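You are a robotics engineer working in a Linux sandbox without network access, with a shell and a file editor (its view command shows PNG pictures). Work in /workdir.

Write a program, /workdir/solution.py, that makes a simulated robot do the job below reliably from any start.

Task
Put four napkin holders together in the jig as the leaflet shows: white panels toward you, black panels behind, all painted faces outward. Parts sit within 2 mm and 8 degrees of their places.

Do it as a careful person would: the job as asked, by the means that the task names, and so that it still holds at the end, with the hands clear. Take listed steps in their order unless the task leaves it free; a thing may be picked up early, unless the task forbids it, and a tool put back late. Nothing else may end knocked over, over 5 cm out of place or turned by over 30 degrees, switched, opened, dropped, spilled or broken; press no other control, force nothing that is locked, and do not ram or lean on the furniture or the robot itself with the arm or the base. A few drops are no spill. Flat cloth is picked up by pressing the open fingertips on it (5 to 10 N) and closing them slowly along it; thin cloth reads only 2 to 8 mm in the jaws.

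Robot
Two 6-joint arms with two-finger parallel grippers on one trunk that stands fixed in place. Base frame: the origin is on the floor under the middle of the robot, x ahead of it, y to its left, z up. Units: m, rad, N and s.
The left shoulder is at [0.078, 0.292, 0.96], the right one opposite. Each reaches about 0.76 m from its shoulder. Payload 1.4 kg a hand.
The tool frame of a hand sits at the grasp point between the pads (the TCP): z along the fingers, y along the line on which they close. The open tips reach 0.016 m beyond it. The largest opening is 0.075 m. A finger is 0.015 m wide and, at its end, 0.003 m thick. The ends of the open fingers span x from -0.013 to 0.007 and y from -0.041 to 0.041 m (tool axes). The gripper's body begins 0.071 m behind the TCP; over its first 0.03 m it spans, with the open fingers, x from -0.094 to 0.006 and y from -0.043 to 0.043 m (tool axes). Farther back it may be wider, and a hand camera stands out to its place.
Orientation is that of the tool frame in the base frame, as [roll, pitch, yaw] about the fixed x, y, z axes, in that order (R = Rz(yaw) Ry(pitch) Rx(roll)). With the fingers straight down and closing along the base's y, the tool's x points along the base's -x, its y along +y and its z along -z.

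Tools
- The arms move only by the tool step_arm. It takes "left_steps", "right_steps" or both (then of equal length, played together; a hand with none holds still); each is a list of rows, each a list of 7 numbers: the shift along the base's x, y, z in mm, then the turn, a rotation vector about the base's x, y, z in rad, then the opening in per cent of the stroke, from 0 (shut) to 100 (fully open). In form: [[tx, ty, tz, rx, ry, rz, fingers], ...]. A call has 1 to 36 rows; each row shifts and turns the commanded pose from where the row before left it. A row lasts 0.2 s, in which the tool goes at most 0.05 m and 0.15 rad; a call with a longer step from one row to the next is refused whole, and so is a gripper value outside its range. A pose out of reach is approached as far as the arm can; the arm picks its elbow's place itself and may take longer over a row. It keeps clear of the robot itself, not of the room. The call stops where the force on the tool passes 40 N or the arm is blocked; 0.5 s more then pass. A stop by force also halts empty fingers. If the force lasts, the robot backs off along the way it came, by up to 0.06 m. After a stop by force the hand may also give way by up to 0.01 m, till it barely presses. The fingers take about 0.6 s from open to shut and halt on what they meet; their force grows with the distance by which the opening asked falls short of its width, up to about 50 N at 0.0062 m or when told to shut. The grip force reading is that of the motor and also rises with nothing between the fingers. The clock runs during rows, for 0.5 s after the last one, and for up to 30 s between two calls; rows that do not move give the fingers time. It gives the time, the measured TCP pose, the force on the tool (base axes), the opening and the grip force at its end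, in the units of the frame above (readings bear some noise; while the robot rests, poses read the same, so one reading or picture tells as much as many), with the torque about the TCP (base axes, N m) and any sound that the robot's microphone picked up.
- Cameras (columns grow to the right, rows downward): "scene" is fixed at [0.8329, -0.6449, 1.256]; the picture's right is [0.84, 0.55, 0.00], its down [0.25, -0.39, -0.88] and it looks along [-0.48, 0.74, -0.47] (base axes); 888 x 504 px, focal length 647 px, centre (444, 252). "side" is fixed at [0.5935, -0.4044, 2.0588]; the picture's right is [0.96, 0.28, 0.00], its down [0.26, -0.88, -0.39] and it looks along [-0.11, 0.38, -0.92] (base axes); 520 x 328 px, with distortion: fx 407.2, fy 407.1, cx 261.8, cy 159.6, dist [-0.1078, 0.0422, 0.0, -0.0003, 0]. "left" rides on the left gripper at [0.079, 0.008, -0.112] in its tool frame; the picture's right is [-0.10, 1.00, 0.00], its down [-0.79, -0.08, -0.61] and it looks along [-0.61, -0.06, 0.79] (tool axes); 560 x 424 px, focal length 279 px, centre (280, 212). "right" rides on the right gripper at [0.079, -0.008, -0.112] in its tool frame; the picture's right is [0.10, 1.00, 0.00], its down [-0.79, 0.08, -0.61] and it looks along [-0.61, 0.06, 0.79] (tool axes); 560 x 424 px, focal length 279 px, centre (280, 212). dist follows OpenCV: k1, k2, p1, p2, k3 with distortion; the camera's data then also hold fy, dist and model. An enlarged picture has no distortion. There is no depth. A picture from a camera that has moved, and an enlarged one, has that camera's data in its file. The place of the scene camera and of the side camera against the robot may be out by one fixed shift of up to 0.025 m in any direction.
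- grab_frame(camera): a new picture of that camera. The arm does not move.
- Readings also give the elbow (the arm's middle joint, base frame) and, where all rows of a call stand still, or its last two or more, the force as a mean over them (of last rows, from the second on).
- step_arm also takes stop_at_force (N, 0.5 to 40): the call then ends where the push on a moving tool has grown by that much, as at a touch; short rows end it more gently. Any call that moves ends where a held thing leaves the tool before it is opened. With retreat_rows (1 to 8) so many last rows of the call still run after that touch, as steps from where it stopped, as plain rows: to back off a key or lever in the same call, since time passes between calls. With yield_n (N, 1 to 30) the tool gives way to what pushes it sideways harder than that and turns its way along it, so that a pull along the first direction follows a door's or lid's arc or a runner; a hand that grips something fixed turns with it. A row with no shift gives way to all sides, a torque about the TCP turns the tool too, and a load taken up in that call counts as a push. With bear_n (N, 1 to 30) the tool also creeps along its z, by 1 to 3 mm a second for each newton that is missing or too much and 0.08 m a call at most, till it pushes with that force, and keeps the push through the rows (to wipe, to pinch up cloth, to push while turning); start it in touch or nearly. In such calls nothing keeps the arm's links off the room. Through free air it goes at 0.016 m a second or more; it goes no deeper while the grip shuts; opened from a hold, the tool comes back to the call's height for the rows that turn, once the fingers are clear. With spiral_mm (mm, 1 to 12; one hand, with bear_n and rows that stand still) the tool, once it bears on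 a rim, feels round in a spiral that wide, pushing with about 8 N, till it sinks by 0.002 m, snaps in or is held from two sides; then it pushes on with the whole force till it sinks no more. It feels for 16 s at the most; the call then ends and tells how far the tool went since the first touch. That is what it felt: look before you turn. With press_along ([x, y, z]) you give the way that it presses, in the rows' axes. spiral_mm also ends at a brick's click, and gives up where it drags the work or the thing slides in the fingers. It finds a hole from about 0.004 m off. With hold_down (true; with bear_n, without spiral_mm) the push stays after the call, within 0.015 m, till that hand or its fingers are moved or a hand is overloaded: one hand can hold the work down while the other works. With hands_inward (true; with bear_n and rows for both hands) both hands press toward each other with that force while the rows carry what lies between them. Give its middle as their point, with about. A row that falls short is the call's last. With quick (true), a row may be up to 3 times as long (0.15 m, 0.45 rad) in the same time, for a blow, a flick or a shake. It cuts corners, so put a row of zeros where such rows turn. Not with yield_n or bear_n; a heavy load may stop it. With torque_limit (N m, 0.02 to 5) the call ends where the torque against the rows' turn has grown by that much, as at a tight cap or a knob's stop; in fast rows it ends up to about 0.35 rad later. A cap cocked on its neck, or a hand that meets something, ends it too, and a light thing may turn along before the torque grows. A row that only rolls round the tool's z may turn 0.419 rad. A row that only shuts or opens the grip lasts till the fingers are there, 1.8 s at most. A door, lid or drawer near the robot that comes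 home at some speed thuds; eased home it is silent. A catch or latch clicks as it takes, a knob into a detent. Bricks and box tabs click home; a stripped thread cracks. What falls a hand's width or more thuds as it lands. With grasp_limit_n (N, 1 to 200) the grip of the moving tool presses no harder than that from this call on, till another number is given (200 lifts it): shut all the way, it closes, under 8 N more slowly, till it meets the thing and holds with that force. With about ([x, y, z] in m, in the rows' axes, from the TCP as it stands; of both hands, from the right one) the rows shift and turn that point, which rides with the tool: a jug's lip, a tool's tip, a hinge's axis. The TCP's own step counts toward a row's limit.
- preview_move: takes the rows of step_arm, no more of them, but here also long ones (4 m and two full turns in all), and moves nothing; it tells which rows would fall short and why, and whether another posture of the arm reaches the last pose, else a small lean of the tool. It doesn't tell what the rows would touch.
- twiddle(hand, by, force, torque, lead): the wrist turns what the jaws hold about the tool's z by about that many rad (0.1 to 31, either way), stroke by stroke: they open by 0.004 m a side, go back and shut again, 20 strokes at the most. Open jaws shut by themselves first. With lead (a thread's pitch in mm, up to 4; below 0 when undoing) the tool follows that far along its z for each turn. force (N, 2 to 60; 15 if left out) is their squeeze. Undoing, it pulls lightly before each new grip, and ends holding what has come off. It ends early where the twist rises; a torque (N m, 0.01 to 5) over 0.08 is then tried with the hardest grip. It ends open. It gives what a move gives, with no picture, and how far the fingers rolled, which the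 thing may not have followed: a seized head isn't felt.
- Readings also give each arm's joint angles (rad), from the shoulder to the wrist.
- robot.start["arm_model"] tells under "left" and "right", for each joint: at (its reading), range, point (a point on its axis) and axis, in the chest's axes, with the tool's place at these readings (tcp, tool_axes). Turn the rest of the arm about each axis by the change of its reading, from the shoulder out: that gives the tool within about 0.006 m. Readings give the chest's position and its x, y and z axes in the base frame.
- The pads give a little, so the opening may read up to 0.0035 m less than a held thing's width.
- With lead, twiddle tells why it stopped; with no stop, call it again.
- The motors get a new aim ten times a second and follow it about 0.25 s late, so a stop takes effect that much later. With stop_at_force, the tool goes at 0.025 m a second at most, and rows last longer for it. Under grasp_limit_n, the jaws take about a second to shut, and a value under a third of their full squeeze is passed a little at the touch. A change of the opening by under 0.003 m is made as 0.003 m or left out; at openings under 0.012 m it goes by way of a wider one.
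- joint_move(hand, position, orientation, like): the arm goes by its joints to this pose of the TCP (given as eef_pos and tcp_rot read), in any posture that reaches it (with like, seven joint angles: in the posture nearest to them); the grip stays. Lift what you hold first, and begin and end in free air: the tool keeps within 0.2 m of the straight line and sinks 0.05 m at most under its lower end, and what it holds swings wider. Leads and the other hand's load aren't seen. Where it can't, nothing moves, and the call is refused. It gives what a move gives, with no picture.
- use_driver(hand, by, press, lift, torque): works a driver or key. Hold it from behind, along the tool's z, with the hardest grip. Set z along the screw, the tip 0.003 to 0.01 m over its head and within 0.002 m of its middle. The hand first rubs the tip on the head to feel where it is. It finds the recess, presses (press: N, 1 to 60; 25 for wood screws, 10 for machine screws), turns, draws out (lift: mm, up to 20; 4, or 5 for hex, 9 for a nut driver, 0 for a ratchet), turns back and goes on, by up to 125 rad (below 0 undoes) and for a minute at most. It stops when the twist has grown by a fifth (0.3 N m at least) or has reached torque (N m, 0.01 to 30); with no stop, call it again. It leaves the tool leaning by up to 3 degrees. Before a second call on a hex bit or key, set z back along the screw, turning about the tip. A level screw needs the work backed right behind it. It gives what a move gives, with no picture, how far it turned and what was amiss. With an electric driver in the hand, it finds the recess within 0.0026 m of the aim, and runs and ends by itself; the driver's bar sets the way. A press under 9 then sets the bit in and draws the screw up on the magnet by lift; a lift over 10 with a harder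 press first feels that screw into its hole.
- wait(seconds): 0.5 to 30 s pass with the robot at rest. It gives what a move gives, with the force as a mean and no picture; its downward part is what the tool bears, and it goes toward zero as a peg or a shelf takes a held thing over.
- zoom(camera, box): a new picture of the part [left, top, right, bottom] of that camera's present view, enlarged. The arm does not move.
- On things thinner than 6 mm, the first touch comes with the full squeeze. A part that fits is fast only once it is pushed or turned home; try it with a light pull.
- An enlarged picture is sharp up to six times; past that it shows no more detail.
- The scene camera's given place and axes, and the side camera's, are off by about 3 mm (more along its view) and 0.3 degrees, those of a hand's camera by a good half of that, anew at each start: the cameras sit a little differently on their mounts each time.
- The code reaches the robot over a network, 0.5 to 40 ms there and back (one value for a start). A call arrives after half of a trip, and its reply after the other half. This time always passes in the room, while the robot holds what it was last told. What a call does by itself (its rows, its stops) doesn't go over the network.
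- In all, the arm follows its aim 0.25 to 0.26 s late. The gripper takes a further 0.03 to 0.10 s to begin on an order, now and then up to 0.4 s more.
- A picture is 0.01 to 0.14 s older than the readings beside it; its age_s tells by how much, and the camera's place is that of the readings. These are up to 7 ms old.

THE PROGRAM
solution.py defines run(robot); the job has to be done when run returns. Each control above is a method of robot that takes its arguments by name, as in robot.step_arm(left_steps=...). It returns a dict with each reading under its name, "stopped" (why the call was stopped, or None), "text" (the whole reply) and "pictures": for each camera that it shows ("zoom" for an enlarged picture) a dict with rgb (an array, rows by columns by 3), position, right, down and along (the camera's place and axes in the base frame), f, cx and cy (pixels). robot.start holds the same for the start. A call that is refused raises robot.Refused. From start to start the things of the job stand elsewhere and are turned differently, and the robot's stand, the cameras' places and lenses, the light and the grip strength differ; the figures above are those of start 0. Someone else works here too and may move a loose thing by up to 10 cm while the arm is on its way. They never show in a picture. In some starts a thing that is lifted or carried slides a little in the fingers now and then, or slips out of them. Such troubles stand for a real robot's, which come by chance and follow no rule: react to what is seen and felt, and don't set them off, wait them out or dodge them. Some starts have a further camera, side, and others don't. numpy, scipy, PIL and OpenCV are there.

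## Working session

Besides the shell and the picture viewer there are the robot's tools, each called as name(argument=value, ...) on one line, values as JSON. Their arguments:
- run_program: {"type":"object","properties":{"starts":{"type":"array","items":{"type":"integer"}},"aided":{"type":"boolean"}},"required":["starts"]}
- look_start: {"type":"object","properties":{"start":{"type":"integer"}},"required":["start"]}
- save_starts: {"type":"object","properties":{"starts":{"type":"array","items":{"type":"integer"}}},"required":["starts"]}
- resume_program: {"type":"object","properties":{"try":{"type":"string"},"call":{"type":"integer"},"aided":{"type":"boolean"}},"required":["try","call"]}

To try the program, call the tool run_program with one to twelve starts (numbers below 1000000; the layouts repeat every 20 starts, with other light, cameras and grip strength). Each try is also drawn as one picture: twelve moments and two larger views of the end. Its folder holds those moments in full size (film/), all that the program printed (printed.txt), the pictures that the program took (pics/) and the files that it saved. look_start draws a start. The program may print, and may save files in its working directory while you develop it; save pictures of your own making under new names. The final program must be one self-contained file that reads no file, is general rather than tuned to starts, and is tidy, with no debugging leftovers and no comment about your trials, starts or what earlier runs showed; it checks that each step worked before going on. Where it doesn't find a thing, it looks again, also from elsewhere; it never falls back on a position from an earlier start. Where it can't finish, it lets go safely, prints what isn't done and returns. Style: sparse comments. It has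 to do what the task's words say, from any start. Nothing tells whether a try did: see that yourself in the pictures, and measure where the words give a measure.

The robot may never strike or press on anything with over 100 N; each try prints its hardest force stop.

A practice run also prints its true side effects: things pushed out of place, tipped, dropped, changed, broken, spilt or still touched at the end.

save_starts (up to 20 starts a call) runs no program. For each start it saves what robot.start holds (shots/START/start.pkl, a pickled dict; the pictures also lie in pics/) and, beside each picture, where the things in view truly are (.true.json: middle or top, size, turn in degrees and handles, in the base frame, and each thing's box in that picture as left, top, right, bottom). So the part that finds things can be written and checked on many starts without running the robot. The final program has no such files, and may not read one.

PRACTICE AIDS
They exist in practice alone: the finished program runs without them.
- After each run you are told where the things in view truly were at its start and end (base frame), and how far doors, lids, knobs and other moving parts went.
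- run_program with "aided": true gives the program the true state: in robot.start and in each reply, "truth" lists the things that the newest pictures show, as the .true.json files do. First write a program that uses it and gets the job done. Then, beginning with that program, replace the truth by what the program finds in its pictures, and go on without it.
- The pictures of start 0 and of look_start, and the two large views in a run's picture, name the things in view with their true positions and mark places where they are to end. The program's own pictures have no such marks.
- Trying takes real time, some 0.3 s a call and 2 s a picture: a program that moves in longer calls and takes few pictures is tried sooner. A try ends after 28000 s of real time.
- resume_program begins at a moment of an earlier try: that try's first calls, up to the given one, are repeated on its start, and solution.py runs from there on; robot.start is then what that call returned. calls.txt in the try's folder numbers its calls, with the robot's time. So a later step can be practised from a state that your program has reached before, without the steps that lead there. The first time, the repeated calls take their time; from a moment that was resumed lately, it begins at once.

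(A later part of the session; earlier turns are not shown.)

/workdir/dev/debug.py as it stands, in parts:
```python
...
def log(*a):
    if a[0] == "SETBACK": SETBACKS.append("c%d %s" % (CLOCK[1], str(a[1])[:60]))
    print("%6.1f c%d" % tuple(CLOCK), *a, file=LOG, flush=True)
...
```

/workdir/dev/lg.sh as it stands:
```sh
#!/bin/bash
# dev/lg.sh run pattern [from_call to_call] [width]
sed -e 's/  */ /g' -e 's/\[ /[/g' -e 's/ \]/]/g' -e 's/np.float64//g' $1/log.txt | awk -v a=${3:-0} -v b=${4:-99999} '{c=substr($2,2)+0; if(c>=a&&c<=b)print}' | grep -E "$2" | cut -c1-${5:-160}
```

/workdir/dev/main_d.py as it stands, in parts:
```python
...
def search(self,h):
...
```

```bash
cd /workdir && dev/lg.sh runs/039_start132 "SETBACK|CHOOSE|DRAG|INSERT|LAY|HAND|STOP" 0 263 200; awk '{c=substr($2,2)+0} c>=228 && c<=264' runs/039_start132/log.txt | grep -v " cam \|CHECKP\|out of reach" | sed 's/  */ /g' | cut -c1-200 | head -60
```

```text
 77.7 c26 CHOOSE base [-109.88 -155.53 5.51 -0.01 0.02 157.97] [(-59.6), (40.2), (-59.4), (-57.5)] ('left', array([3.6 , -0. , 12.31, -178.84, 0. , 20.38]), array([0.38]))
 96.3 c39 INSERT left base
 117.2 c58 CHOOSE base [150.22 -170.88 5.53 -0.03 0.01 166.47] [(40.0), (-59.3), (-57.6)] ('right', array([-1.81, 0. , 11.91, 179.71, -0. , 10.2]), array([0.66]))
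 142.5 c73 INSERT right base
 169.8 c92 CHOOSE base [-374.33 46.4 20.28 -0.01 -0.01 -1.6] [(40.1), (-57.6)] ('left', array([-5.34, 0. , 12.49, 0. , 160.5 , 0.]), array([2.42]))
 198.6 c109 SETBACK the left arm is held back
 198.6 c109 CHOOSE base [-374.78 46.13 19.76 -0.17 -0.24 -1.65] [(40.1), (-57.0)] ('left', array([-3.6 , 0. , 12.31, 0. , 167. , 0.]), array([3.04]))
 211.7 c126 INSERT left base
 237.4 c143 CHOOSE base [445.9 -41.22 15.21 16.25 0.73 177.62] [(40.6)] None
 237.4 c143 DRAG base
 278.6 c164 CHOOSE base [443.4 -47.07 15.12 -17.63 -0.62 -179.09] [(40.2)] None
 278.6 c164 DRAG base
 308.2 c179 CHOOSE base [443.15 -53.68 15.67 0.01 11.07 3.44] [(40.8)] None
 308.2 c179 DRAG base
 337.4 c193 CHOOSE base [448.04 -64.82 14.67 15.53 0.05 176.22] [(40.8)] None
 337.4 c193 DRAG base
 361.7 c209 CHOOSE base [449.57 -76.55 14.68 15.54 -0.17 179.07] [(40.9)] None
 361.7 c209 DRAG base
 393.1 c230 CHOOSE base [444.69 -80.57 14.88 23.21 7.17 35.31] [(-35.1)] ('right', array([-46.07, 3.84, 4.29, -7.83, 139.54, -22.1]), array([24.92]))
 410.9 c246 STOP stopped in row 3 (right hand): the held thing left the tool; the commanded pose is now the measured one
 412.4 c247 SETBACK the right hand did not get the base part
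 414.1 c248 CHOOSE base [447.02 -83.67 14.84 22.67 7.41 35.05] [(-35.2)] ('right', array([-38.07, 3.84, 4.29, -7.83, 139.54, -22.1]), array([24.78]))
 416.4 c252 SETBACK a base part is no longer where it was
 392.2 c228 r 19 cmd [ 68.3 -56.9 2.9 36.1 37.9 -6.5] got [ 67.5 -58.6 -3.5 35.7 37.8 -4.9] F [-0. 0. -1.] open 0.0 
 393.1 c229 r 2 cmd [ 1.5 0.8 2.5 0.5 0.2 -0.6] got [ 2.3 1. 4.7 0.6 -0.2 -0.5] F [-1. -0. -1.] open 0.0 
 393.1 c230 fit base ['r230'] 1.00 125 moved [ 5.33 -3.8 -3.09 19.42 13.46 0.87] at [445.28 -81.87 16.91 22.94 7.11 35.37] o185
 393.1 c230 fit base ['r230'] 0.98 123 moved [-0.22 0.29 -0.56 0.21 0.16 -0.01] at [445.06 -81.58 16.35 23.19 7.19 35.34] o186
 393.1 c230 fit base ['r230'] 0.97 119 moved [-0.05 -0.26 0.03 0.02 -0. -0.04] at [444.69 -80.57 14.88 23.21 7.17 35.31] o187
 393.1 c230 CHOOSE base [444.69 -80.57 14.88 23.21 7.17 35.31] [np.float64(-35.1)] ('right', array([-46.07, 3.84, 4.29, -7.83, 139.54, -22.1 ]), array([24.92]))
 393.1 c230 PICK right base 
 395.5 c231 r 3 cmd [0. 0. 0. 0. 0. 0.] got [-0.5 -0. -0.2 0. 0.4 -0.2] F [ 1. 1. -1.] open 70.0 
 402.6 c232 r 33 cmd [-16. 37.6 -72.5 17.6 32.3 -95.1] got [-13.3 36.2 -71.9 21.7 37.6 -92.6] F [-4. -5. 1.] open 70.0 
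 403.5 c233 r 2 cmd [-1.6 -0.1 -0.2 0.1 -0. -0. ] got [-2.1 -0.7 -3.1 -0.1 0.2 -0. ] F [ 2. 3. -1.] open 70.0 
 403.5 c235 fit base ['r235z'] 0.83 215 moved [ 0.14 -0.37 0.5 -0.55 0.09 0.14] at [444.83 -80.94 15.38 22.7 7.45 35.38] o189
 403.5 c235 fit base ['r235z'] 0.62 160 moved [-0.33 -0.54 0.1 0.15 -0.17 -0.01] at [446.15 -80.1 14.47 22.8 7.24 35.42] o190
 404.9 c236 r 2 cmd [ 0.4 2.9 -25.5 -0.2 -0.5 0.2] got [ -0.1 3.8 -22. 0.1 -0.7 0.2] F [3. 3. 0.] open 70.0 
 404.9 c237 fit base ['r237z'] 0.84 195 moved [-1.51 -1.03 0.43 -0.29 0.18 0.06] at [444.63 -81.13 14.9 22.57 7.5 35.42] o191
 405.7 c238 r 1 cmd [-0.4 -1.3 -2.4 -0.6 0.2 0.1] got [ 0.8 -1.1 -2.4 -0.7 -0.1 0.2] F [ 0. 0. -1.] open 70.0 
 405.7 c239 fit base ['r239z'] 0.83 193 moved [ 1.17 -1.11 -0.1 -0.07 -0.06 -0.14] at [445.8 -82.23 14.81 22.49 7.44 35.29] o192
 406.6 c240 r 1 cmd [-0.2 -1.2 -0.3 -0. 0.2 -0.1] got [-1.5 -1.9 -2.5 -0.1 0.2 0. ] F [-1. -0. 1.] open 70.0 
 406.6 c241 fit base ['r241z'] 0.83 186 moved [ 0.43 -0.08 0.56 0.2 0.04 -0.1 ] at [446.23 -82.31 15.36 22.7 7.39 35.21] o193
 407.4 c242 r 1 cmd [ 1. 0.1 2. 0.2 0.1 -0.1] got [ 1.7 1.1 4. 0.1 -0.1 -0.4] F [-3. -2. -0.] open 70.0 
 407.4 c243 fit base ['r243z'] 0.84 196 moved [-0.24 -0.27 -0.76 -0.1 0.05 -0.06] at [445.99 -82.58 14.6 22.62 7.46 35.12] o194
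 408.8 c244 r 4 cmd [ -0.2 -0.7 -18.3 0.1 0.2 0.1] got [ -0.4 -1.5 -17.4 0.1 0.3 0.1] F [0. 0. 0.] open 70.0 {'stop_at_force': 20}
 408.8 c245 fit base ['r245z'] 0.80 175 moved [ 1.03 -1.09 0.24 0.05 -0.02 -0.08] at [447.02 -83.67 14.84 22.67 7.41 35.05] o195
 410.9 c246 STOP stopped in row 3 (right hand): the held thing left the tool; the commanded pose is now the measured one
 410.9 c246 r 3 cmd [0. 0. 0. 0. 0. 0.] got [ 1.8 2.1 1. 0.6 -0.6 0. ] F [-1. -1. -0.] open 4.9 
 412.4 c247 r 3 cmd [0. 0. 0. 0. 0. 0.] got [ 0.9 -1.1 0.1 -0.3 -0.2 -0.2] F [-0. -0. 1.] open 70.3 
 412.4 c247 SETBACK the right hand did not get the base part
 414.1 c248 r 6 cmd [-0.1 -0.1 45.1 0. -0. -0. ] got [-0.2 -0.2 41.6 0. 0.1 0.1] F [-2. -2. -0.] open 70.3 
 414.1 c248 CHOOSE base [447.02 -83.67 14.84 22.67 7.41 35.05] [np.float64(-35.2)] ('right', array([-38.07, 3.84, 4.29, -7.83, 139.54, -22.1 ]), array([24.78]))
 414.1 c248 PICK right base 
 415.5 c249 r 4 cmd [ 4.8 3.1 1.8 -0.2 0.6 -0. ] got [ 4.9 4.4 4.8 -0. 0.2 -0.1] F [-5. -5. 1.] open 70.3 
 416.4 c250 r 2 cmd [-0. -1.2 -3. -0.2 0.4 0.1] got [-0.5 -0.5 -2.4 -0.2 0.7 0.3] F [-3. -2. 1.] open 70.3 
 416.4 c252 fit base ['r252z'] 0.04 14 moved [-0.1 0.25 0.26 3.57 3.66 1.12] at [446.92 -83.41 15.1 27.2 10.06 35.74] o197
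 416.4 c252 fit base ['r252z'] 0.11 30 moved [ 6.97 -11.45 -5.33 -5. 5.32 6.21] at [453.99 -95.12 9.52 19.14 15.28 39.66] o198
 416.4 c252 SETBACK a base part is no longer where it was
 423.9 c254 r 31 cmd [ -7.3 -44.9 82.5 29.9 75.3 -83. ] got [ -8.1 -45.6 77.6 31.4 68.2 -87.2] F [-2. -2. -1.] open 70.3 
 435.9 c257 r 52 cmd [-245.7 -294.5 155.8 -40.1 -41.2 86.9] got [-245. -294.6 159.4 -33.8 -37.2 90.5] F [0. 0. 1.] open 70.3 
 436.8 c258 r 2 cmd [-1.8 -0.6 -0.6 -0.4 -0.2 0.7] got [-2.5 -1.7 0.2 -0.6 -0.1 0.8] F [1. 0. 1.] open 70.3 
 443.8 c259 l 32 cmd [-171.3 86.6 -139.9 -29.9 7.3 -77.1] got [-175.1 87.3 -143. -17.8 7.4 -79. ] F [ 0. -0. -0.] open 58.8 
 454.6 c261 l 32 cmd [171. -87.2 138.9 29.6 -7.1 76.9] got [172.9 -87.9 142.6 16.6 -7. 78.3] F [0. 2. 1.] open 58.8 
 465.1 c263 r 47 cmd [ 139.5 329.8 -133.4 55. 30.8 -72.6] got [ 142.4 329.8 -135.1 47.7 31. -77.8] F [-3. -2. 0.] open 70.3 
 465.1 c264 fit base ['r255', 'l260', 'r264'] 0.96 91 moved [ 1.66 2.13 -4.05 -12.08 -4.27 -1.07] at [443.15 -71.17 26.08 -85.29 -29.04 28.2 ] o203 o204 o205
 465.1 c264 fit base ['r255', 'l260', 'r264'] 0.99 95 moved [ 0.27 0.07 -0.32 -0.5 0.2 -0. ] at [443.41 -71.1 25.76 -85.71 -28.79 28.5 ] o206 o207 o208
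 465.1 c264 CAND [443.41 -71.1 25.76 -85.71 -28.79 28.5 ] 0.99 95 0.2
```

```bash
cd /workdir && for r in 128 132; do echo == $r; awk '{c=substr($2,2)+0} c>=124 && c<=276' runs/039_start$r/log.txt | grep -E "CHOOSE|^ *[0-9.]+ c[0-9]+ +r (1[0-9]|[2-9][0-9]) cmd" | sed 's/  */ /g; s/np.float64//g' | awk '/CHOOSE/{print last; print substr($0,1,75); next} {if ($0 ~ /cmd/) {buf[n++%3]=$0}; if ($0 !~ /x/) {z=$0; sub(/.*cmd \[ ?/,"",z); split(z,a," "); if (a[4]<1.5 && a[4]>-1.5 && a[5]<1.5 && a[5]>-1.5) last=$0}}' | cut -c1-150; done
```

```text
== 128

 209.1 c124 CHOOSE base [342.32 76.72 18.9 16.26 20.33 77.64] [(40.2)] None
 239.9 c140 r 21 cmd [ 29. -37.3 -3.3 0.3 0.1 -0. ] got [ 31.1 -36.7 -5.2 0. 0. 0.1] F [ 1. 1. -1.] open 0.0 
 246.1 c144 CHOOSE base [347.77 69.27 17.26 15.86 15.82 88.09] [(40.7)] Non
 269.2 c158 r 59 cmd [ 36.8 -186.3 0.6 1.2 0.2 -0.2] got [ 39.7 -38.4 -6.3 2.8 -2. -12. ] F [-3. 4. 2.] open 0.0 
 283.8 c165 CHOOSE base [347.7 68.3 17.02 16.01 16.79 86.45] [(40.0)] None
 300.8 c172 r 37 cmd [ 23.3 -99.4 -2.8 0.6 0.2 -0.1] got [ 29.4 -98.9 -7.5 0.2 0.3 -0.4] F [ 2. 2. -1.] open 0.0 
 306.9 c176 CHOOSE base [347.73 67.73 17.26 15.49 16.27 85.81] [(40.7)] Non
 331.7 c190 r 60 cmd [ 34.3 -187.3 0.4 1.2 0.2 -0.2] got [ 43.9 -189.2 -0.3 -0.7 0.1 0.2] F [-1. -0. -1.] open 0.0 
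 339.5 c194 CHOOSE base [348.59 63.83 16.74 14.66 15.59 86.22] [(40.7)] Non
 362.7 c203 r 59 cmd [ 34.7 -187. 0.5 1.2 0.2 -0.3] got [ 46. -188.5 -2.5 -0.2 0.2 -0.6] F [ 0. 0. -1.] open 0.0 
 373.0 c208 CHOOSE base [348.57 63.09 16.93 14.31 15.42 85.02] [(40.6)] Non
 397.0 c220 r 59 cmd [ 35. -187. -0.7 1.2 0.2 -0.3] got [ 44.2 -188.5 -0.6 -0.1 0.2 -0.1] F [-0. -1. -1.] open 0.0 
 402.7 c224 CHOOSE base [354.4 58.53 15.59 12.81 13.65 87.93] [(40.6)] None
 430.0 c236 r 46 cmd [ 7.2 -136.9 4.4 0.6 0.1 -0. ] got [ 12.2 -138.7 -0.2 -0. -0.3 -0.4] F [ 1. 2. -3.] open 0.0 
 437.0 c241 CHOOSE base [354.24 55.68 15.46 13.58 13.46 88.7 ] [(40.9)] Non
 463.7 c256 r 46 cmd [ 7.1 -136.8 6.8 0.7 0.2 -0.2] got [ 11.4 -138.4 3.7 -0.2 -0.2 0.1] F [ 1. 2. -1.] open 0.0 
 472.7 c261 CHOOSE base [345.45 6.43 18.65 13.89 9.63 110.54] [(40.3)] None
 492.8 c270 r 22 cmd [-19.6 -43.1 3.8 0.1 0. -0. ] got [-18.2 -42.6 0.7 0.1 0.3 0.1] F [-0. -0. -1.] open 0.0 
 504.6 c276 CHOOSE base [341.46 1. 19.72 16. 11.31 107.3 ] [(-30.7)] ('righ
== 132

 237.4 c143 CHOOSE base [445.9 -41.22 15.21 16.25 0.73 177.62] [(40.6)] Non
 272.4 c159 r 36 cmd [ -16.7 -110.3 -0.1 0.1 -0.1 -0. ] got [ -18.2 -111.2 0.8 -0. 0.1 -0.6] F [ 1. 0. -2.] open 0.0 
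 278.6 c164 CHOOSE base [ 443.4 -47.07 15.12 -17.63 -0.62 -179.09] [(40.2)]
 297.3 c174 r 36 cmd [ -16.3 -110.3 1.9 0.1 -0. -0. ] got [ -16.6 -112.1 3.5 -0.1 -0.2 -0.3] F [ 3. 2. -2.] open 0.0 
 308.2 c179 CHOOSE base [443.15 -53.68 15.67 0.01 11.07 3.44] [(40.8)] None
 329.8 c188 r 29 cmd [-10.8 -80.7 1. 0.1 -0. -0. ] got [-12. -82. 0.2 -0.2 -0.2 -0.1] F [ 1. 1. -1.] open 0.0 
 337.4 c193 CHOOSE base [448.04 -64.82 14.67 15.53 0.05 176.22] [(40.8)] No
 356.2 c205 r 30 cmd [-12.1 -80.7 -1.3 0.1 -0. -0. ] got [-13. -81.2 -0.9 -0.3 0.1 -0.2] F [ 3. 1. -2.] open 0.0 
 361.7 c209 CHOOSE base [449.57 -76.55 14.68 15.54 -0.17 179.07] [(40.9)] N
 378.5 c222 r 21 cmd [-20. -22.6 0.6 -0. 0. -0. ] got [-20.2 -22.1 -0.2 -0. -0.2 0.3] F [-0. 0. -1.] open 0.0 
 393.1 c230 CHOOSE base [444.69 -80.57 14.88 23.21 7.17 35.31] [(-35.1)] ('
 378.5 c222 r 21 cmd [-20. -22.6 0.6 -0. 0. -0. ] got [-20.2 -22.1 -0.2 -0. -0.2 0.3] F [-0. 0. -1.] open 0.0 
 414.1 c248 CHOOSE base [447.02 -83.67 14.84 22.67 7.41 35.05] [(-35.2)] ('
```

```bash
cd /workdir && cat dev/t_drag.py | head -30; cat dev/ov.py; grep -n "fit base" runs/039_start128/log.txt | awk '{print $2,$3,$6,$NF}' | awk '{c=substr($1,2)+0; if (c>=124 && c<=276) print}' | grep z | awk '{printf "%s:%s ", $1,$NF}'; echo; grep "fit base" runs/039_start132/log.txt | awk '{c=substr($2,2)+0; if (c>=143 && c<=230 && $5 ~ /z/) printf "%s:%s ", $2,$NF}'; echo;  grep "fit base" runs/039_start128/log.txt | awk '{c=substr($2,2)+0; if (c>=124 && c<=276 && $5 ~ /z/) printf "%s:%s ", $2,$NF}'
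```

```text
import sys; sys.argv_=sys.argv
src=open('dev/mock.py').read().split("if __name__")[0]; exec(src)
for a in sys.argv[1:]:
    job=setup(int(a)%20,int(a)); cell,plan=job.cell,job.plan
    for p in cell.loose('base'):
        w=plan.fetch(p,job.steps[0])
        b=inv(cell.rig.floor())@p.T
        if not w: print(a,six(p.T).round(),'base',b[:3,3],[round(norm((b-arm.root)[:2,3]),3) for arm in cell.arms], w and (w[0].side,six(w[1].poses[0]).round(),w[1].cost))
        if not w:
            top=p.T; touches=plan.touches(p); t0=time.time(); bodies=plan.surroundings(p)
            for arm in cell.arms:
                q=arm.joints(shift(z=.002)@touches.poses); e=effort(arm,shift(z=.002)@touches.poses,0,.03,bodies)
                ok=leeway(q)>0
                print('   ',arm.side,'reach',ok.sum(),'min tilt',np.degrees(np.arccos(-touches.poses[ok,2,2])).min() if ok.any() else None,'free',np.isfinite(e).sum())
            c=plan.coaxing(p)
            print('    coax',c and (c[0].side,six(c[2]).round(),np.degrees(np.arccos(-c[1][2,2])).round()),time.time()-t0)
import sys,cv2;sys.path.insert(0,'/workdir/dev');from mont import mont
import glob
d=sys.argv[1];ims=[];names=sys.argv[4:]
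for n in names:
    f=f'{d}/o{int(n):03d}.jpg' if n.isdigit() else glob.glob(f'{d}/{n}*')[0]
    i=cv2.imread(f)
    if i.shape[1]>560: i=cv2.resize(i,(560,round(i.shape[0]*560/i.shape[1])),interpolation=cv2.INTER_AREA)
    ims.append(i)
cv2.imwrite('/workdir/v/m.png',mont(ims,int(sys.argv[2]),names,float(sys.argv[3])))

c143:o127 c150:o129 c150:o130 c152:o131 c154:o132 c156:o133 c158:o134 c167:o141 c167:o142 c169:o143 c171:o144 c173:o145 c183:o152 c183:o153 c185:o154 c187:o155 c196:o162 c196:o163 c198:o164 c200:o165 c202:o166 c204:o167 c213:o174 c213:o175 c215:o176 c217:o177 c219:o178 c221:o179 
c124:o125 c131:o127 c131:o128 c133:o129 c135:o130 c137:o131 c139:o132 c149:o139 c149:o140 c151:o141 c153:o142 c155:o143 c157:o144 c168:o151 c168:o152 c170:o153 c180:o160 c180:o161 c182:o162 c184:o163 c186:o164 c188:o165 c197:o172 c197:o173 c199:o174 c201:o175 c212:o182 c212:o183 c214:o184 c216:o185 c218:o186 c230:o193 c230:o194 c232:o195 c234:o196 c246:o203 c246:o204 c248:o205 c250:o206 c252:o207 c254:o208 c265:o215 c265:o216 c267:o217 c269:o218 
```

```bash
cd /workdir && python3 dev/ov.py runs/039_start128 4 0.72 127 132 139 144 151 153 160 165 172 175 203 208 && cp v/m.png v/m1.png && python3 dev/ov.py runs/039_start132 4 0.72 129 134 141 145 152 155 162 167 && cp v/m.png v/m2.png
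```

```text
(no output)
```

View /workdir/v/m1.png

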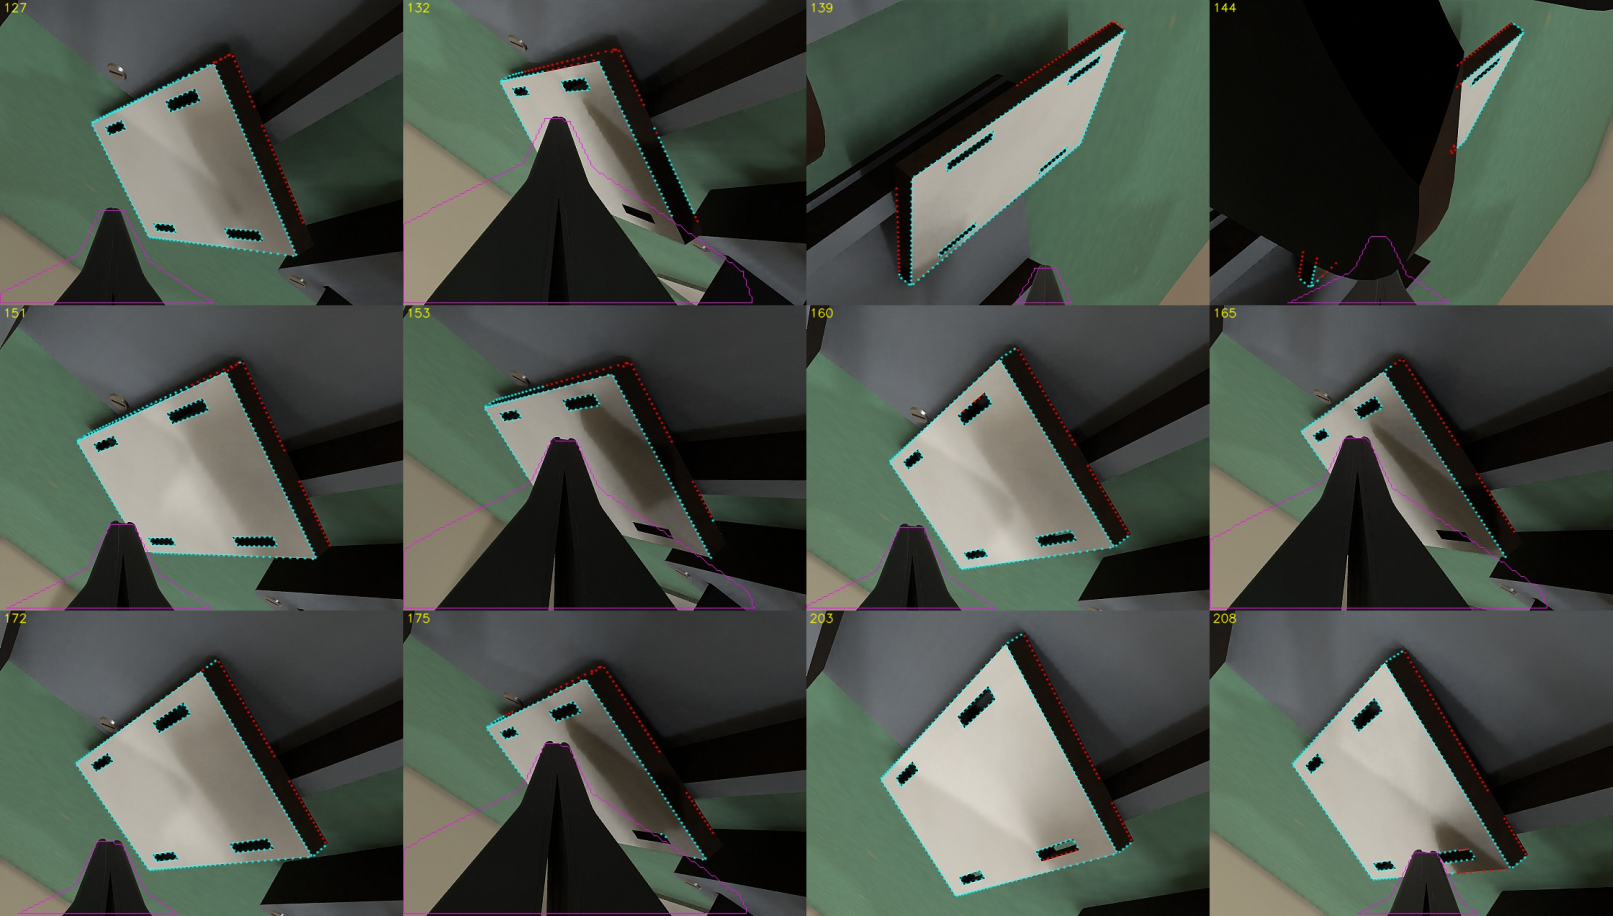

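View /workdir/v/m2.png

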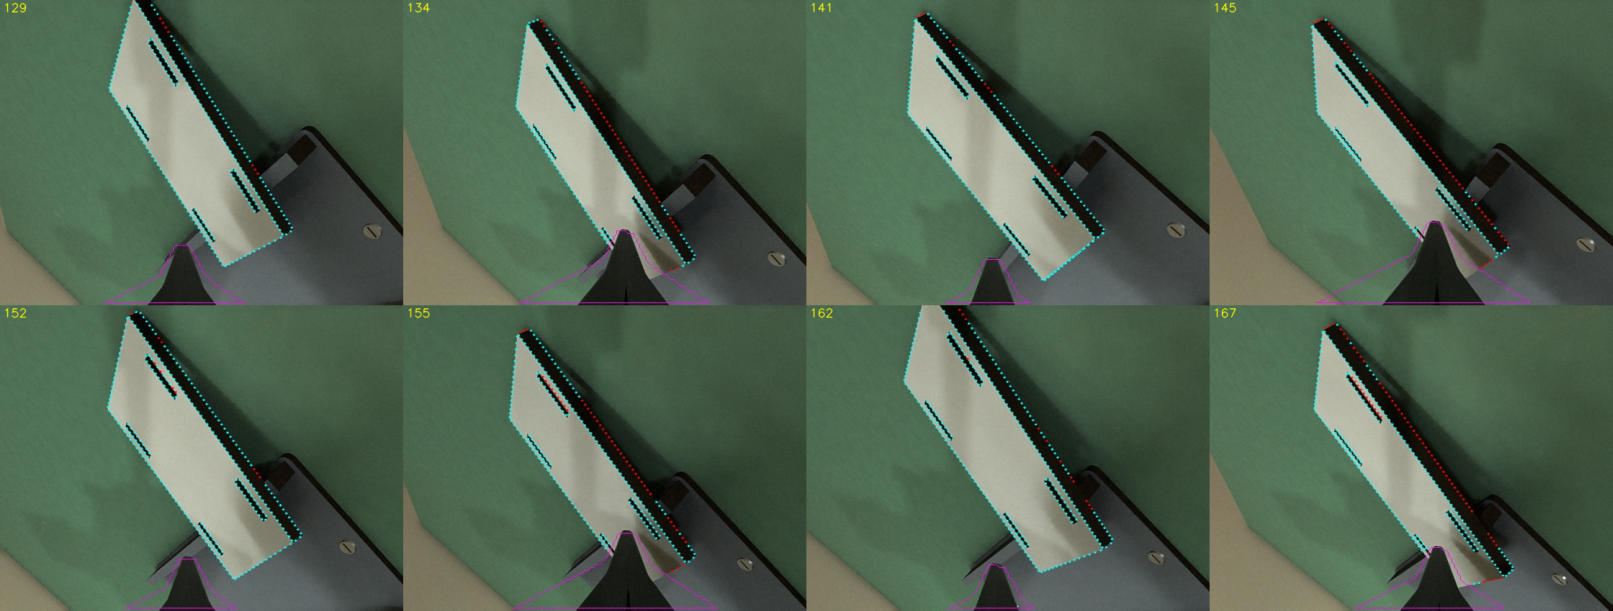

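```bash
cd /workdir && cat > dev/t_stats.py <<'EOF'
import re,glob,sys,numpy as np
from scipy.spatial.transform import Rotation as R
def arr(s): return np.array([float(x) for x in re.findall(r'-?\d+\.?\d*',s)])
for run in sorted(sum((glob.glob('runs/'+p+'*') for p in sys.argv[2:]),[])):
    try: L=[l for l in open(run+'/log.txt') if ' cam ' not in l and ' fit ' not in l]
    except: continue
    for i,l in enumerate(L):
        if 'CHOOSE base' not in l: continue
        T=arr(re.search(r'base \[(.*?)\]',l)[1]); tilt=np.degrees(np.arccos(R.from_rotvec(np.radians(T[3:])).as_matrix()[2,2]))
        j=next((k for k in range(i+1,len(L)) if re.search('CHOOSE|INSERT|LAY_DOWN|HAND_OVER|SETBACK',L[k])),None)
        if j is None: continue
        if l.strip().endswith('None'):
            if 'd' not in sys.argv[1]: continue
            mv=[x for x in L[i:j] if ' cmd ' in x]; 
            k=[n for n,x in enumerate(mv) if re.search(r'cmd \[ *-?0?\.\d* +-?0?\.\d* +(29|3\d)\.',x)]
            if not k: print(run[5:],l.split()[1],'drag aborted',L[j].strip()[:60]); continue
            c=arr(re.search(r'cmd \[(.*?)\]',mv[k[0]-1])[1])
            T2=arr(re.search(r'base \[(.*?)\]',L[j])[1]) if 'CHOOSE base' in L[j] else T*np.nan
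            print(run[5:],l.split()[1],'DRAG at',T[:3].round(),'tilt %.0f'%tilt,'cmd',c[:3].round(),'moved',(T2-T)[:2].round())
        elif 'g' in sys.argv[1]:
            g=arr(re.search(r"array\(\[(.*?)\]",l)[1]); M=R.from_rotvec(np.radians(g[3:])).as_matrix()
            cant=np.degrees(np.arcsin(abs(M[2,1]))); 
            res=L[j].split(None,2)[2].strip()[:45]
            if cant>1 or abs(g[0])>30 or 'SETB' in res: print(run[5:],l.split()[1],'GRIP at',T[:3].round(),'tilt %.0f'%tilt,'x %.0f cant %.0f slant %.0f'%(g[0],cant,np.degrees(np.arccos(abs(M[2,2])))),res)
EOF
python3 dev/t_stats.py d 03; python3 dev/t_stats.py g 03
```

```text
031_start111 c102 DRAG at [397.  41.  16.] tilt 16 cmd [-29. -98.  -2.] moved [-0.  0.]
031_start111 c119 DRAG at [397.  41.  18.] tilt 16 cmd [-29. -98.  -3.] moved [-1. -1.]
031_start111 c135 DRAG at [396.  40.  17.] tilt 15 cmd [-24. -68.  -3.] moved [-469.   84.]
031_start111 c148 DRAG at [-73. 124.   6.] tilt 0 cmd [15. 13.  7.] moved [463. -78.]
031_start111 c166 DRAG at [390.  46.  16.] tilt 14 cmd [-24. -70.  -4.] moved [-454.   83.]
031_start111 c181 DRAG at [-65. 129.   6.] tilt 2 cmd [19.  7.  6.] moved [13.  7.]
031_start111 c228 DRAG at [390.  46.  16.] tilt 14 cmd [ -35. -140.   -3.] moved [-1. -0.]
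031_start111 c246 DRAG at [389.  46.  15.] tilt 14 cmd [ -35. -140.   -3.] moved [-0.  1.]
031_start111 c265 DRAG at [389.  47.  15.] tilt 14 cmd [ -35. -138.   -4.] moved [-1. -1.]
031_start119 c219 DRAG at [451.  18.  14.] tilt 11 cmd [ -30. -103.    5.] moved [3. 0.]
031_start119 c242 DRAG at [454.  18.  14.] tilt 11 cmd [ -30. -103.    4.] moved [ 2. -2.]
031_start119 c256 DRAG at [456.  17.  14.] tilt 11 cmd [  11. -143.    4.] moved [ 1. -5.]
031_start119 c270 DRAG at [457.  12.   6.] tilt 2 cmd [  10. -142.    2.] moved [   9. -130.]
031_start119 c285 DRAG at [ 466. -118.    6.] tilt 0 cmd [-32. -40.   1.] moved [-24. -31.]
031_start119 c300 DRAG at [ 442. -149.    5.] tilt 0 cmd [-203.   -2.   -0.] moved [-184.   -4.]
034_start101 c154 drag aborted 325.5 c164 SETBACK a base part is no longer where it was
034_start101 c174 drag aborted 380.8 c184 SETBACK a base part is no longer where it was
034_start101 c193 DRAG at [-200.  122.    7.] tilt 2 cmd [40. 12.  1.] moved [1. 9.]
034_start101 c210 DRAG at [-199.  131.    8.] tilt 4 cmd [-144.   13.    3.] moved [-141.   20.]
034_start103 c165 DRAG at [-188. -166.    6.] tilt 0 cmd [18.  7.  6.] moved [5. 3.]
034_start103 c184 DRAG at [-183. -163.    6.] tilt 0 cmd [18.  7.  8.] moved [5. 4.]
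034_start107 c355 DRAG at [-363.  137.    5.] tilt 0 cmd [-144.  -10.    1.] moved [-133.    0.]
034_start107 c379 drag aborted 624.6 c383 CHOOSE base [-494.09  133.06    5.42   -0.01    0
034_start107 c383 drag aborted 658.8 c392 CHOOSE base [-495.2   138.02    5.36    0.13    0
034_start107 c392 DRAG at [-495.  138.    5.] tilt 0 cmd [-24. -45.   1.] moved [-14. -34.]
035_start121 c193 drag aborted 549.6 c201 SETBACK a base part is no longer where it was
035_start121 c208 drag aborted 602.0 c215 SETBACK a base part is no longer where it was
035_start121 c221 DRAG at [-200.  122.    7.] tilt 3 cmd [-197.   17.   -4.] moved [-176.   14.]
035_start122 c181 DRAG at [425. -71.  19.] tilt 13 cmd [ -2. -61.  -3.] moved [ -1. -19.]
035_start122 c198 DRAG at [424. -90.  18.] tilt 15 cmd [-140.  -58.   -1.] moved [-90. -62.]
039_start128 c124 DRAG at [342.  77.  19.] tilt 24 cmd [ 29. -37.  -3.] moved [ 5. -7.]
039_start128 c144 DRAG at [348.  69.  17.] tilt 20 cmd [  37. -186.    1.] moved [-0. -1.]
039_start128 c165 DRAG at [348.  68.  17.] tilt 21 cmd [ 23. -99.  -3.] moved [ 0. -1.]
039_start128 c176 DRAG at [348.  68.  17.] tilt 20 cmd [  34. -187.    0.] moved [ 1. -4.]
039_start128 c194 DRAG at [349.  64.  17.] tilt 19 cmd [  35. -187.    0.] moved [-0. -1.]
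039_start128 c208 DRAG at [349.  63.  17.] tilt 19 cmd [  35. -187.   -1.] moved [ 6. -5.]
039_start128 c224 DRAG at [354.  59.  16.] tilt 17 cmd [   7. -137.    4.] moved [-0. -3.]
039_start128 c241 DRAG at [354.  56.  15.] tilt 17 cmd [   7. -137.    7.] moved [ -9. -49.]
039_start128 c261 DRAG at [345.   6.  19.] tilt 14 cmd [-20. -43.   4.] moved [-4. -5.]
039_start129 c62 DRAG at [133.  47.  22.] tilt 0 cmd [-50. -16.   1.] moved [-14.  -4.]
039_start131 c92 DRAG at [397.  40.  17.] tilt 15 cmd [  -5. -101.    4.] moved [-470.   84.]
039_start131 c110 DRAG at [-73. 124.   5.] tilt 1 cmd [19.  7.  7.] moved [14.  5.]
039_start131 c125 DRAG at [-59. 129.   6.] tilt 0 cmd [-10.  17.   6.] moved [-3.  9.]
039_start132 c143 DRAG at [446. -41.  15.] tilt 10 cmd [ -17. -110.   -0.] moved [-2. -6.]
039_start132 c164 DRAG at [443. -47.  15.] tilt 11 cmd [ -16. -110.    2.] moved [-0. -7.]
039_start132 c179 DRAG at [443. -54.  16.] tilt 11 cmd [-11. -81.   1.] moved [  5. -11.]
039_start132 c193 DRAG at [448. -65.  15.] tilt 10 cmd [-12. -81.  -1.] moved [  2. -12.]
039_start132 c209 DRAG at [450. -77.  15.] tilt 10 cmd [-20. -23.   1.] moved [-5. -4.]
039_start134 c133 DRAG at [467. -17.   5.] tilt 0 cmd [ -27. -100.    0.] moved [-22. -87.]
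039_start135 c143 DRAG at [429. -91.  17.] tilt 14 cmd [-186.  -72.   -0.] moved [ -8. -12.]
039_start135 c165 drag aborted 289.9 c169 CHOOSE base [ 421.29 -101.91   14.63   -7.02  -31
039_start135 c169 DRAG at [ 421. -102.   15.] tilt 23 cmd [-133.  -45.    6.] moved [-1. -1.]
039_start135 c181 DRAG at [ 421. -103.   15.] tilt 23 cmd [-133.  -45.    6.] moved [-1. -1.]
039_start135 c196 drag aborted 364.6 c200 CHOOSE base [ 419.68 -102.96   14.27   -6.56  -30
039_start135 c200 DRAG at [ 420. -103.   14.] tilt 22 cmd [-133.  -45.    6.] moved [-2. -1.]
039_start135 c213 DRAG at [ 418. -104.   14.] tilt 17 cmd [-138.  -55.   -4.] moved [ 0. -4.]
039_start135 c228 DRAG at [ 418. -108.   15.] tilt 16 cmd [-138.  -55.   -4.] moved [-0.  0.]
039_start135 c243 drag aborted 468.3 c247 CHOOSE base [ 418.73 -106.67   13.16   -5.28  -26
039_start135 c247 DRAG at [ 419. -107.   13.] tilt 20 cmd [-137.  -55.   -0.] moved [-129.  -46.]
031_start110 c143 GRIP at [ 351. -104.   13.] tilt 17 x 5 cant 9 slant 40 LAY_DOWN right
031_start111 c96 GRIP at [396.  40.  19.] tilt 16 x -53 cant 0 slant 46 CHOOSE base [397.15  40.73  16.41 -11.45 -12.
031_start111 c282 GRIP at [388.  46.  16.] tilt 12 x -55 cant 0 slant 52 LAY_DOWN right
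031_start116 c64 GRIP at [-133.  -18.   22.] tilt 0 x -33 cant 0 slant 19 LAY_DOWN left
031_start117 c217 GRIP at [403.   2.  18.] tilt 15 x -41 cant 0 slant 52 LAY_DOWN right
031_start119 c108 GRIP at [-375.   46.   20.] tilt 0 x -4 cant 0 slant 13 SETBACK the left hand did not get the base pa
031_start119 c129 GRIP at [-376.   47.   22.] tilt 0 x -1 cant 0 slant 19 SETBACK the left arm is held back
031_start119 c137 GRIP at [-375.   46.   21.] tilt 0 x 0 cant 0 slant 13 SETBACK the left hand did not get the base pa
031_start119 c155 GRIP at [-376.   47.   22.] tilt 0 x -4 cant 0 slant 13 SETBACK the left hand did not get the base pa
031_start119 c169 GRIP at [-375.   46.   21.] tilt 0 x -4 cant 0 slant 13 SETBACK the left hand did not get the base pa
034_start103 c83 GRIP at [-101. -130.   16.] tilt 10 x 4 cant 0 slant 13 SETBACK a base part is no longer where it was
034_start103 c196 GRIP at [-178. -159.    7.] tilt 2 x 2 cant 0 slant 6 SETBACK the right arm is held back
034_start103 c205 GRIP at [-178. -160.    6.] tilt 0 x 33 cant 0 slant 19 SETBACK a base part is no longer where it was
034_start103 c225 GRIP at [-178. -159.    7.] tilt 2 x -17 cant 0 slant 6 SETBACK the right arm is held back
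034_start103 c233 GRIP at [-178. -160.    6.] tilt 0 x -38 cant 0 slant 13 SETBACK the right arm is held back
034_start103 c241 GRIP at [-178. -160.    8.] tilt 0 x 46 cant 0 slant 13 SETBACK a base part is no longer where it was
034_start103 c261 GRIP at [-177. -159.    7.] tilt 2 x 32 cant 0 slant 13 LAY_DOWN left
034_start107 c158 GRIP at [393. 126.  13.] tilt 9 x -55 cant 9 slant 53 LAY_DOWN right
035_start121 c92 GRIP at [-87. -54.  22.] tilt 2 x 2 cant 0 slant 6 SETBACK a base part is no longer where it was
035_start122 c34 GRIP at [-105.   58.   21.] tilt 0 x -4 cant 0 slant 13 SETBACK a base part is no longer where it was
035_start125 c209 GRIP at [-375.   46.   20.] tilt 0 x -13 cant 9 slant 11 LAY_DOWN left
035_start125 c235 GRIP at [-240.  164.    9.] tilt 10 x 2 cant 9 slant 11 CHOOSE base [-239.78  163.6     5.55    0.04 
039_start128 c276 GRIP at [341.   1.  20.] tilt 17 x -39 cant 18 slant 48 SETBACK a base part is no longer where it was
039_start131 c166 GRIP at [402.  25.  18.] tilt 17 x -39 cant 0 slant 46 LAY_DOWN right
039_start132 c92 GRIP at [-374.   46.   20.] tilt 0 x -5 cant 0 slant 19 SETBACK the left arm is held back
039_start132 c230 GRIP at [445. -81.  15.] tilt 24 x -46 cant 18 slant 42 SETBACK the right hand did not get the base p
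039_start132 c248 GRIP at [447. -84.  15.] tilt 23 x -38 cant 18 slant 42 SETBACK a base part is no longer where it was
039_start135 c99 GRIP at [ 260. -154.    6.] tilt 0 x -7 cant 0 slant 26 SETBACK a base part is no longer where it was
```

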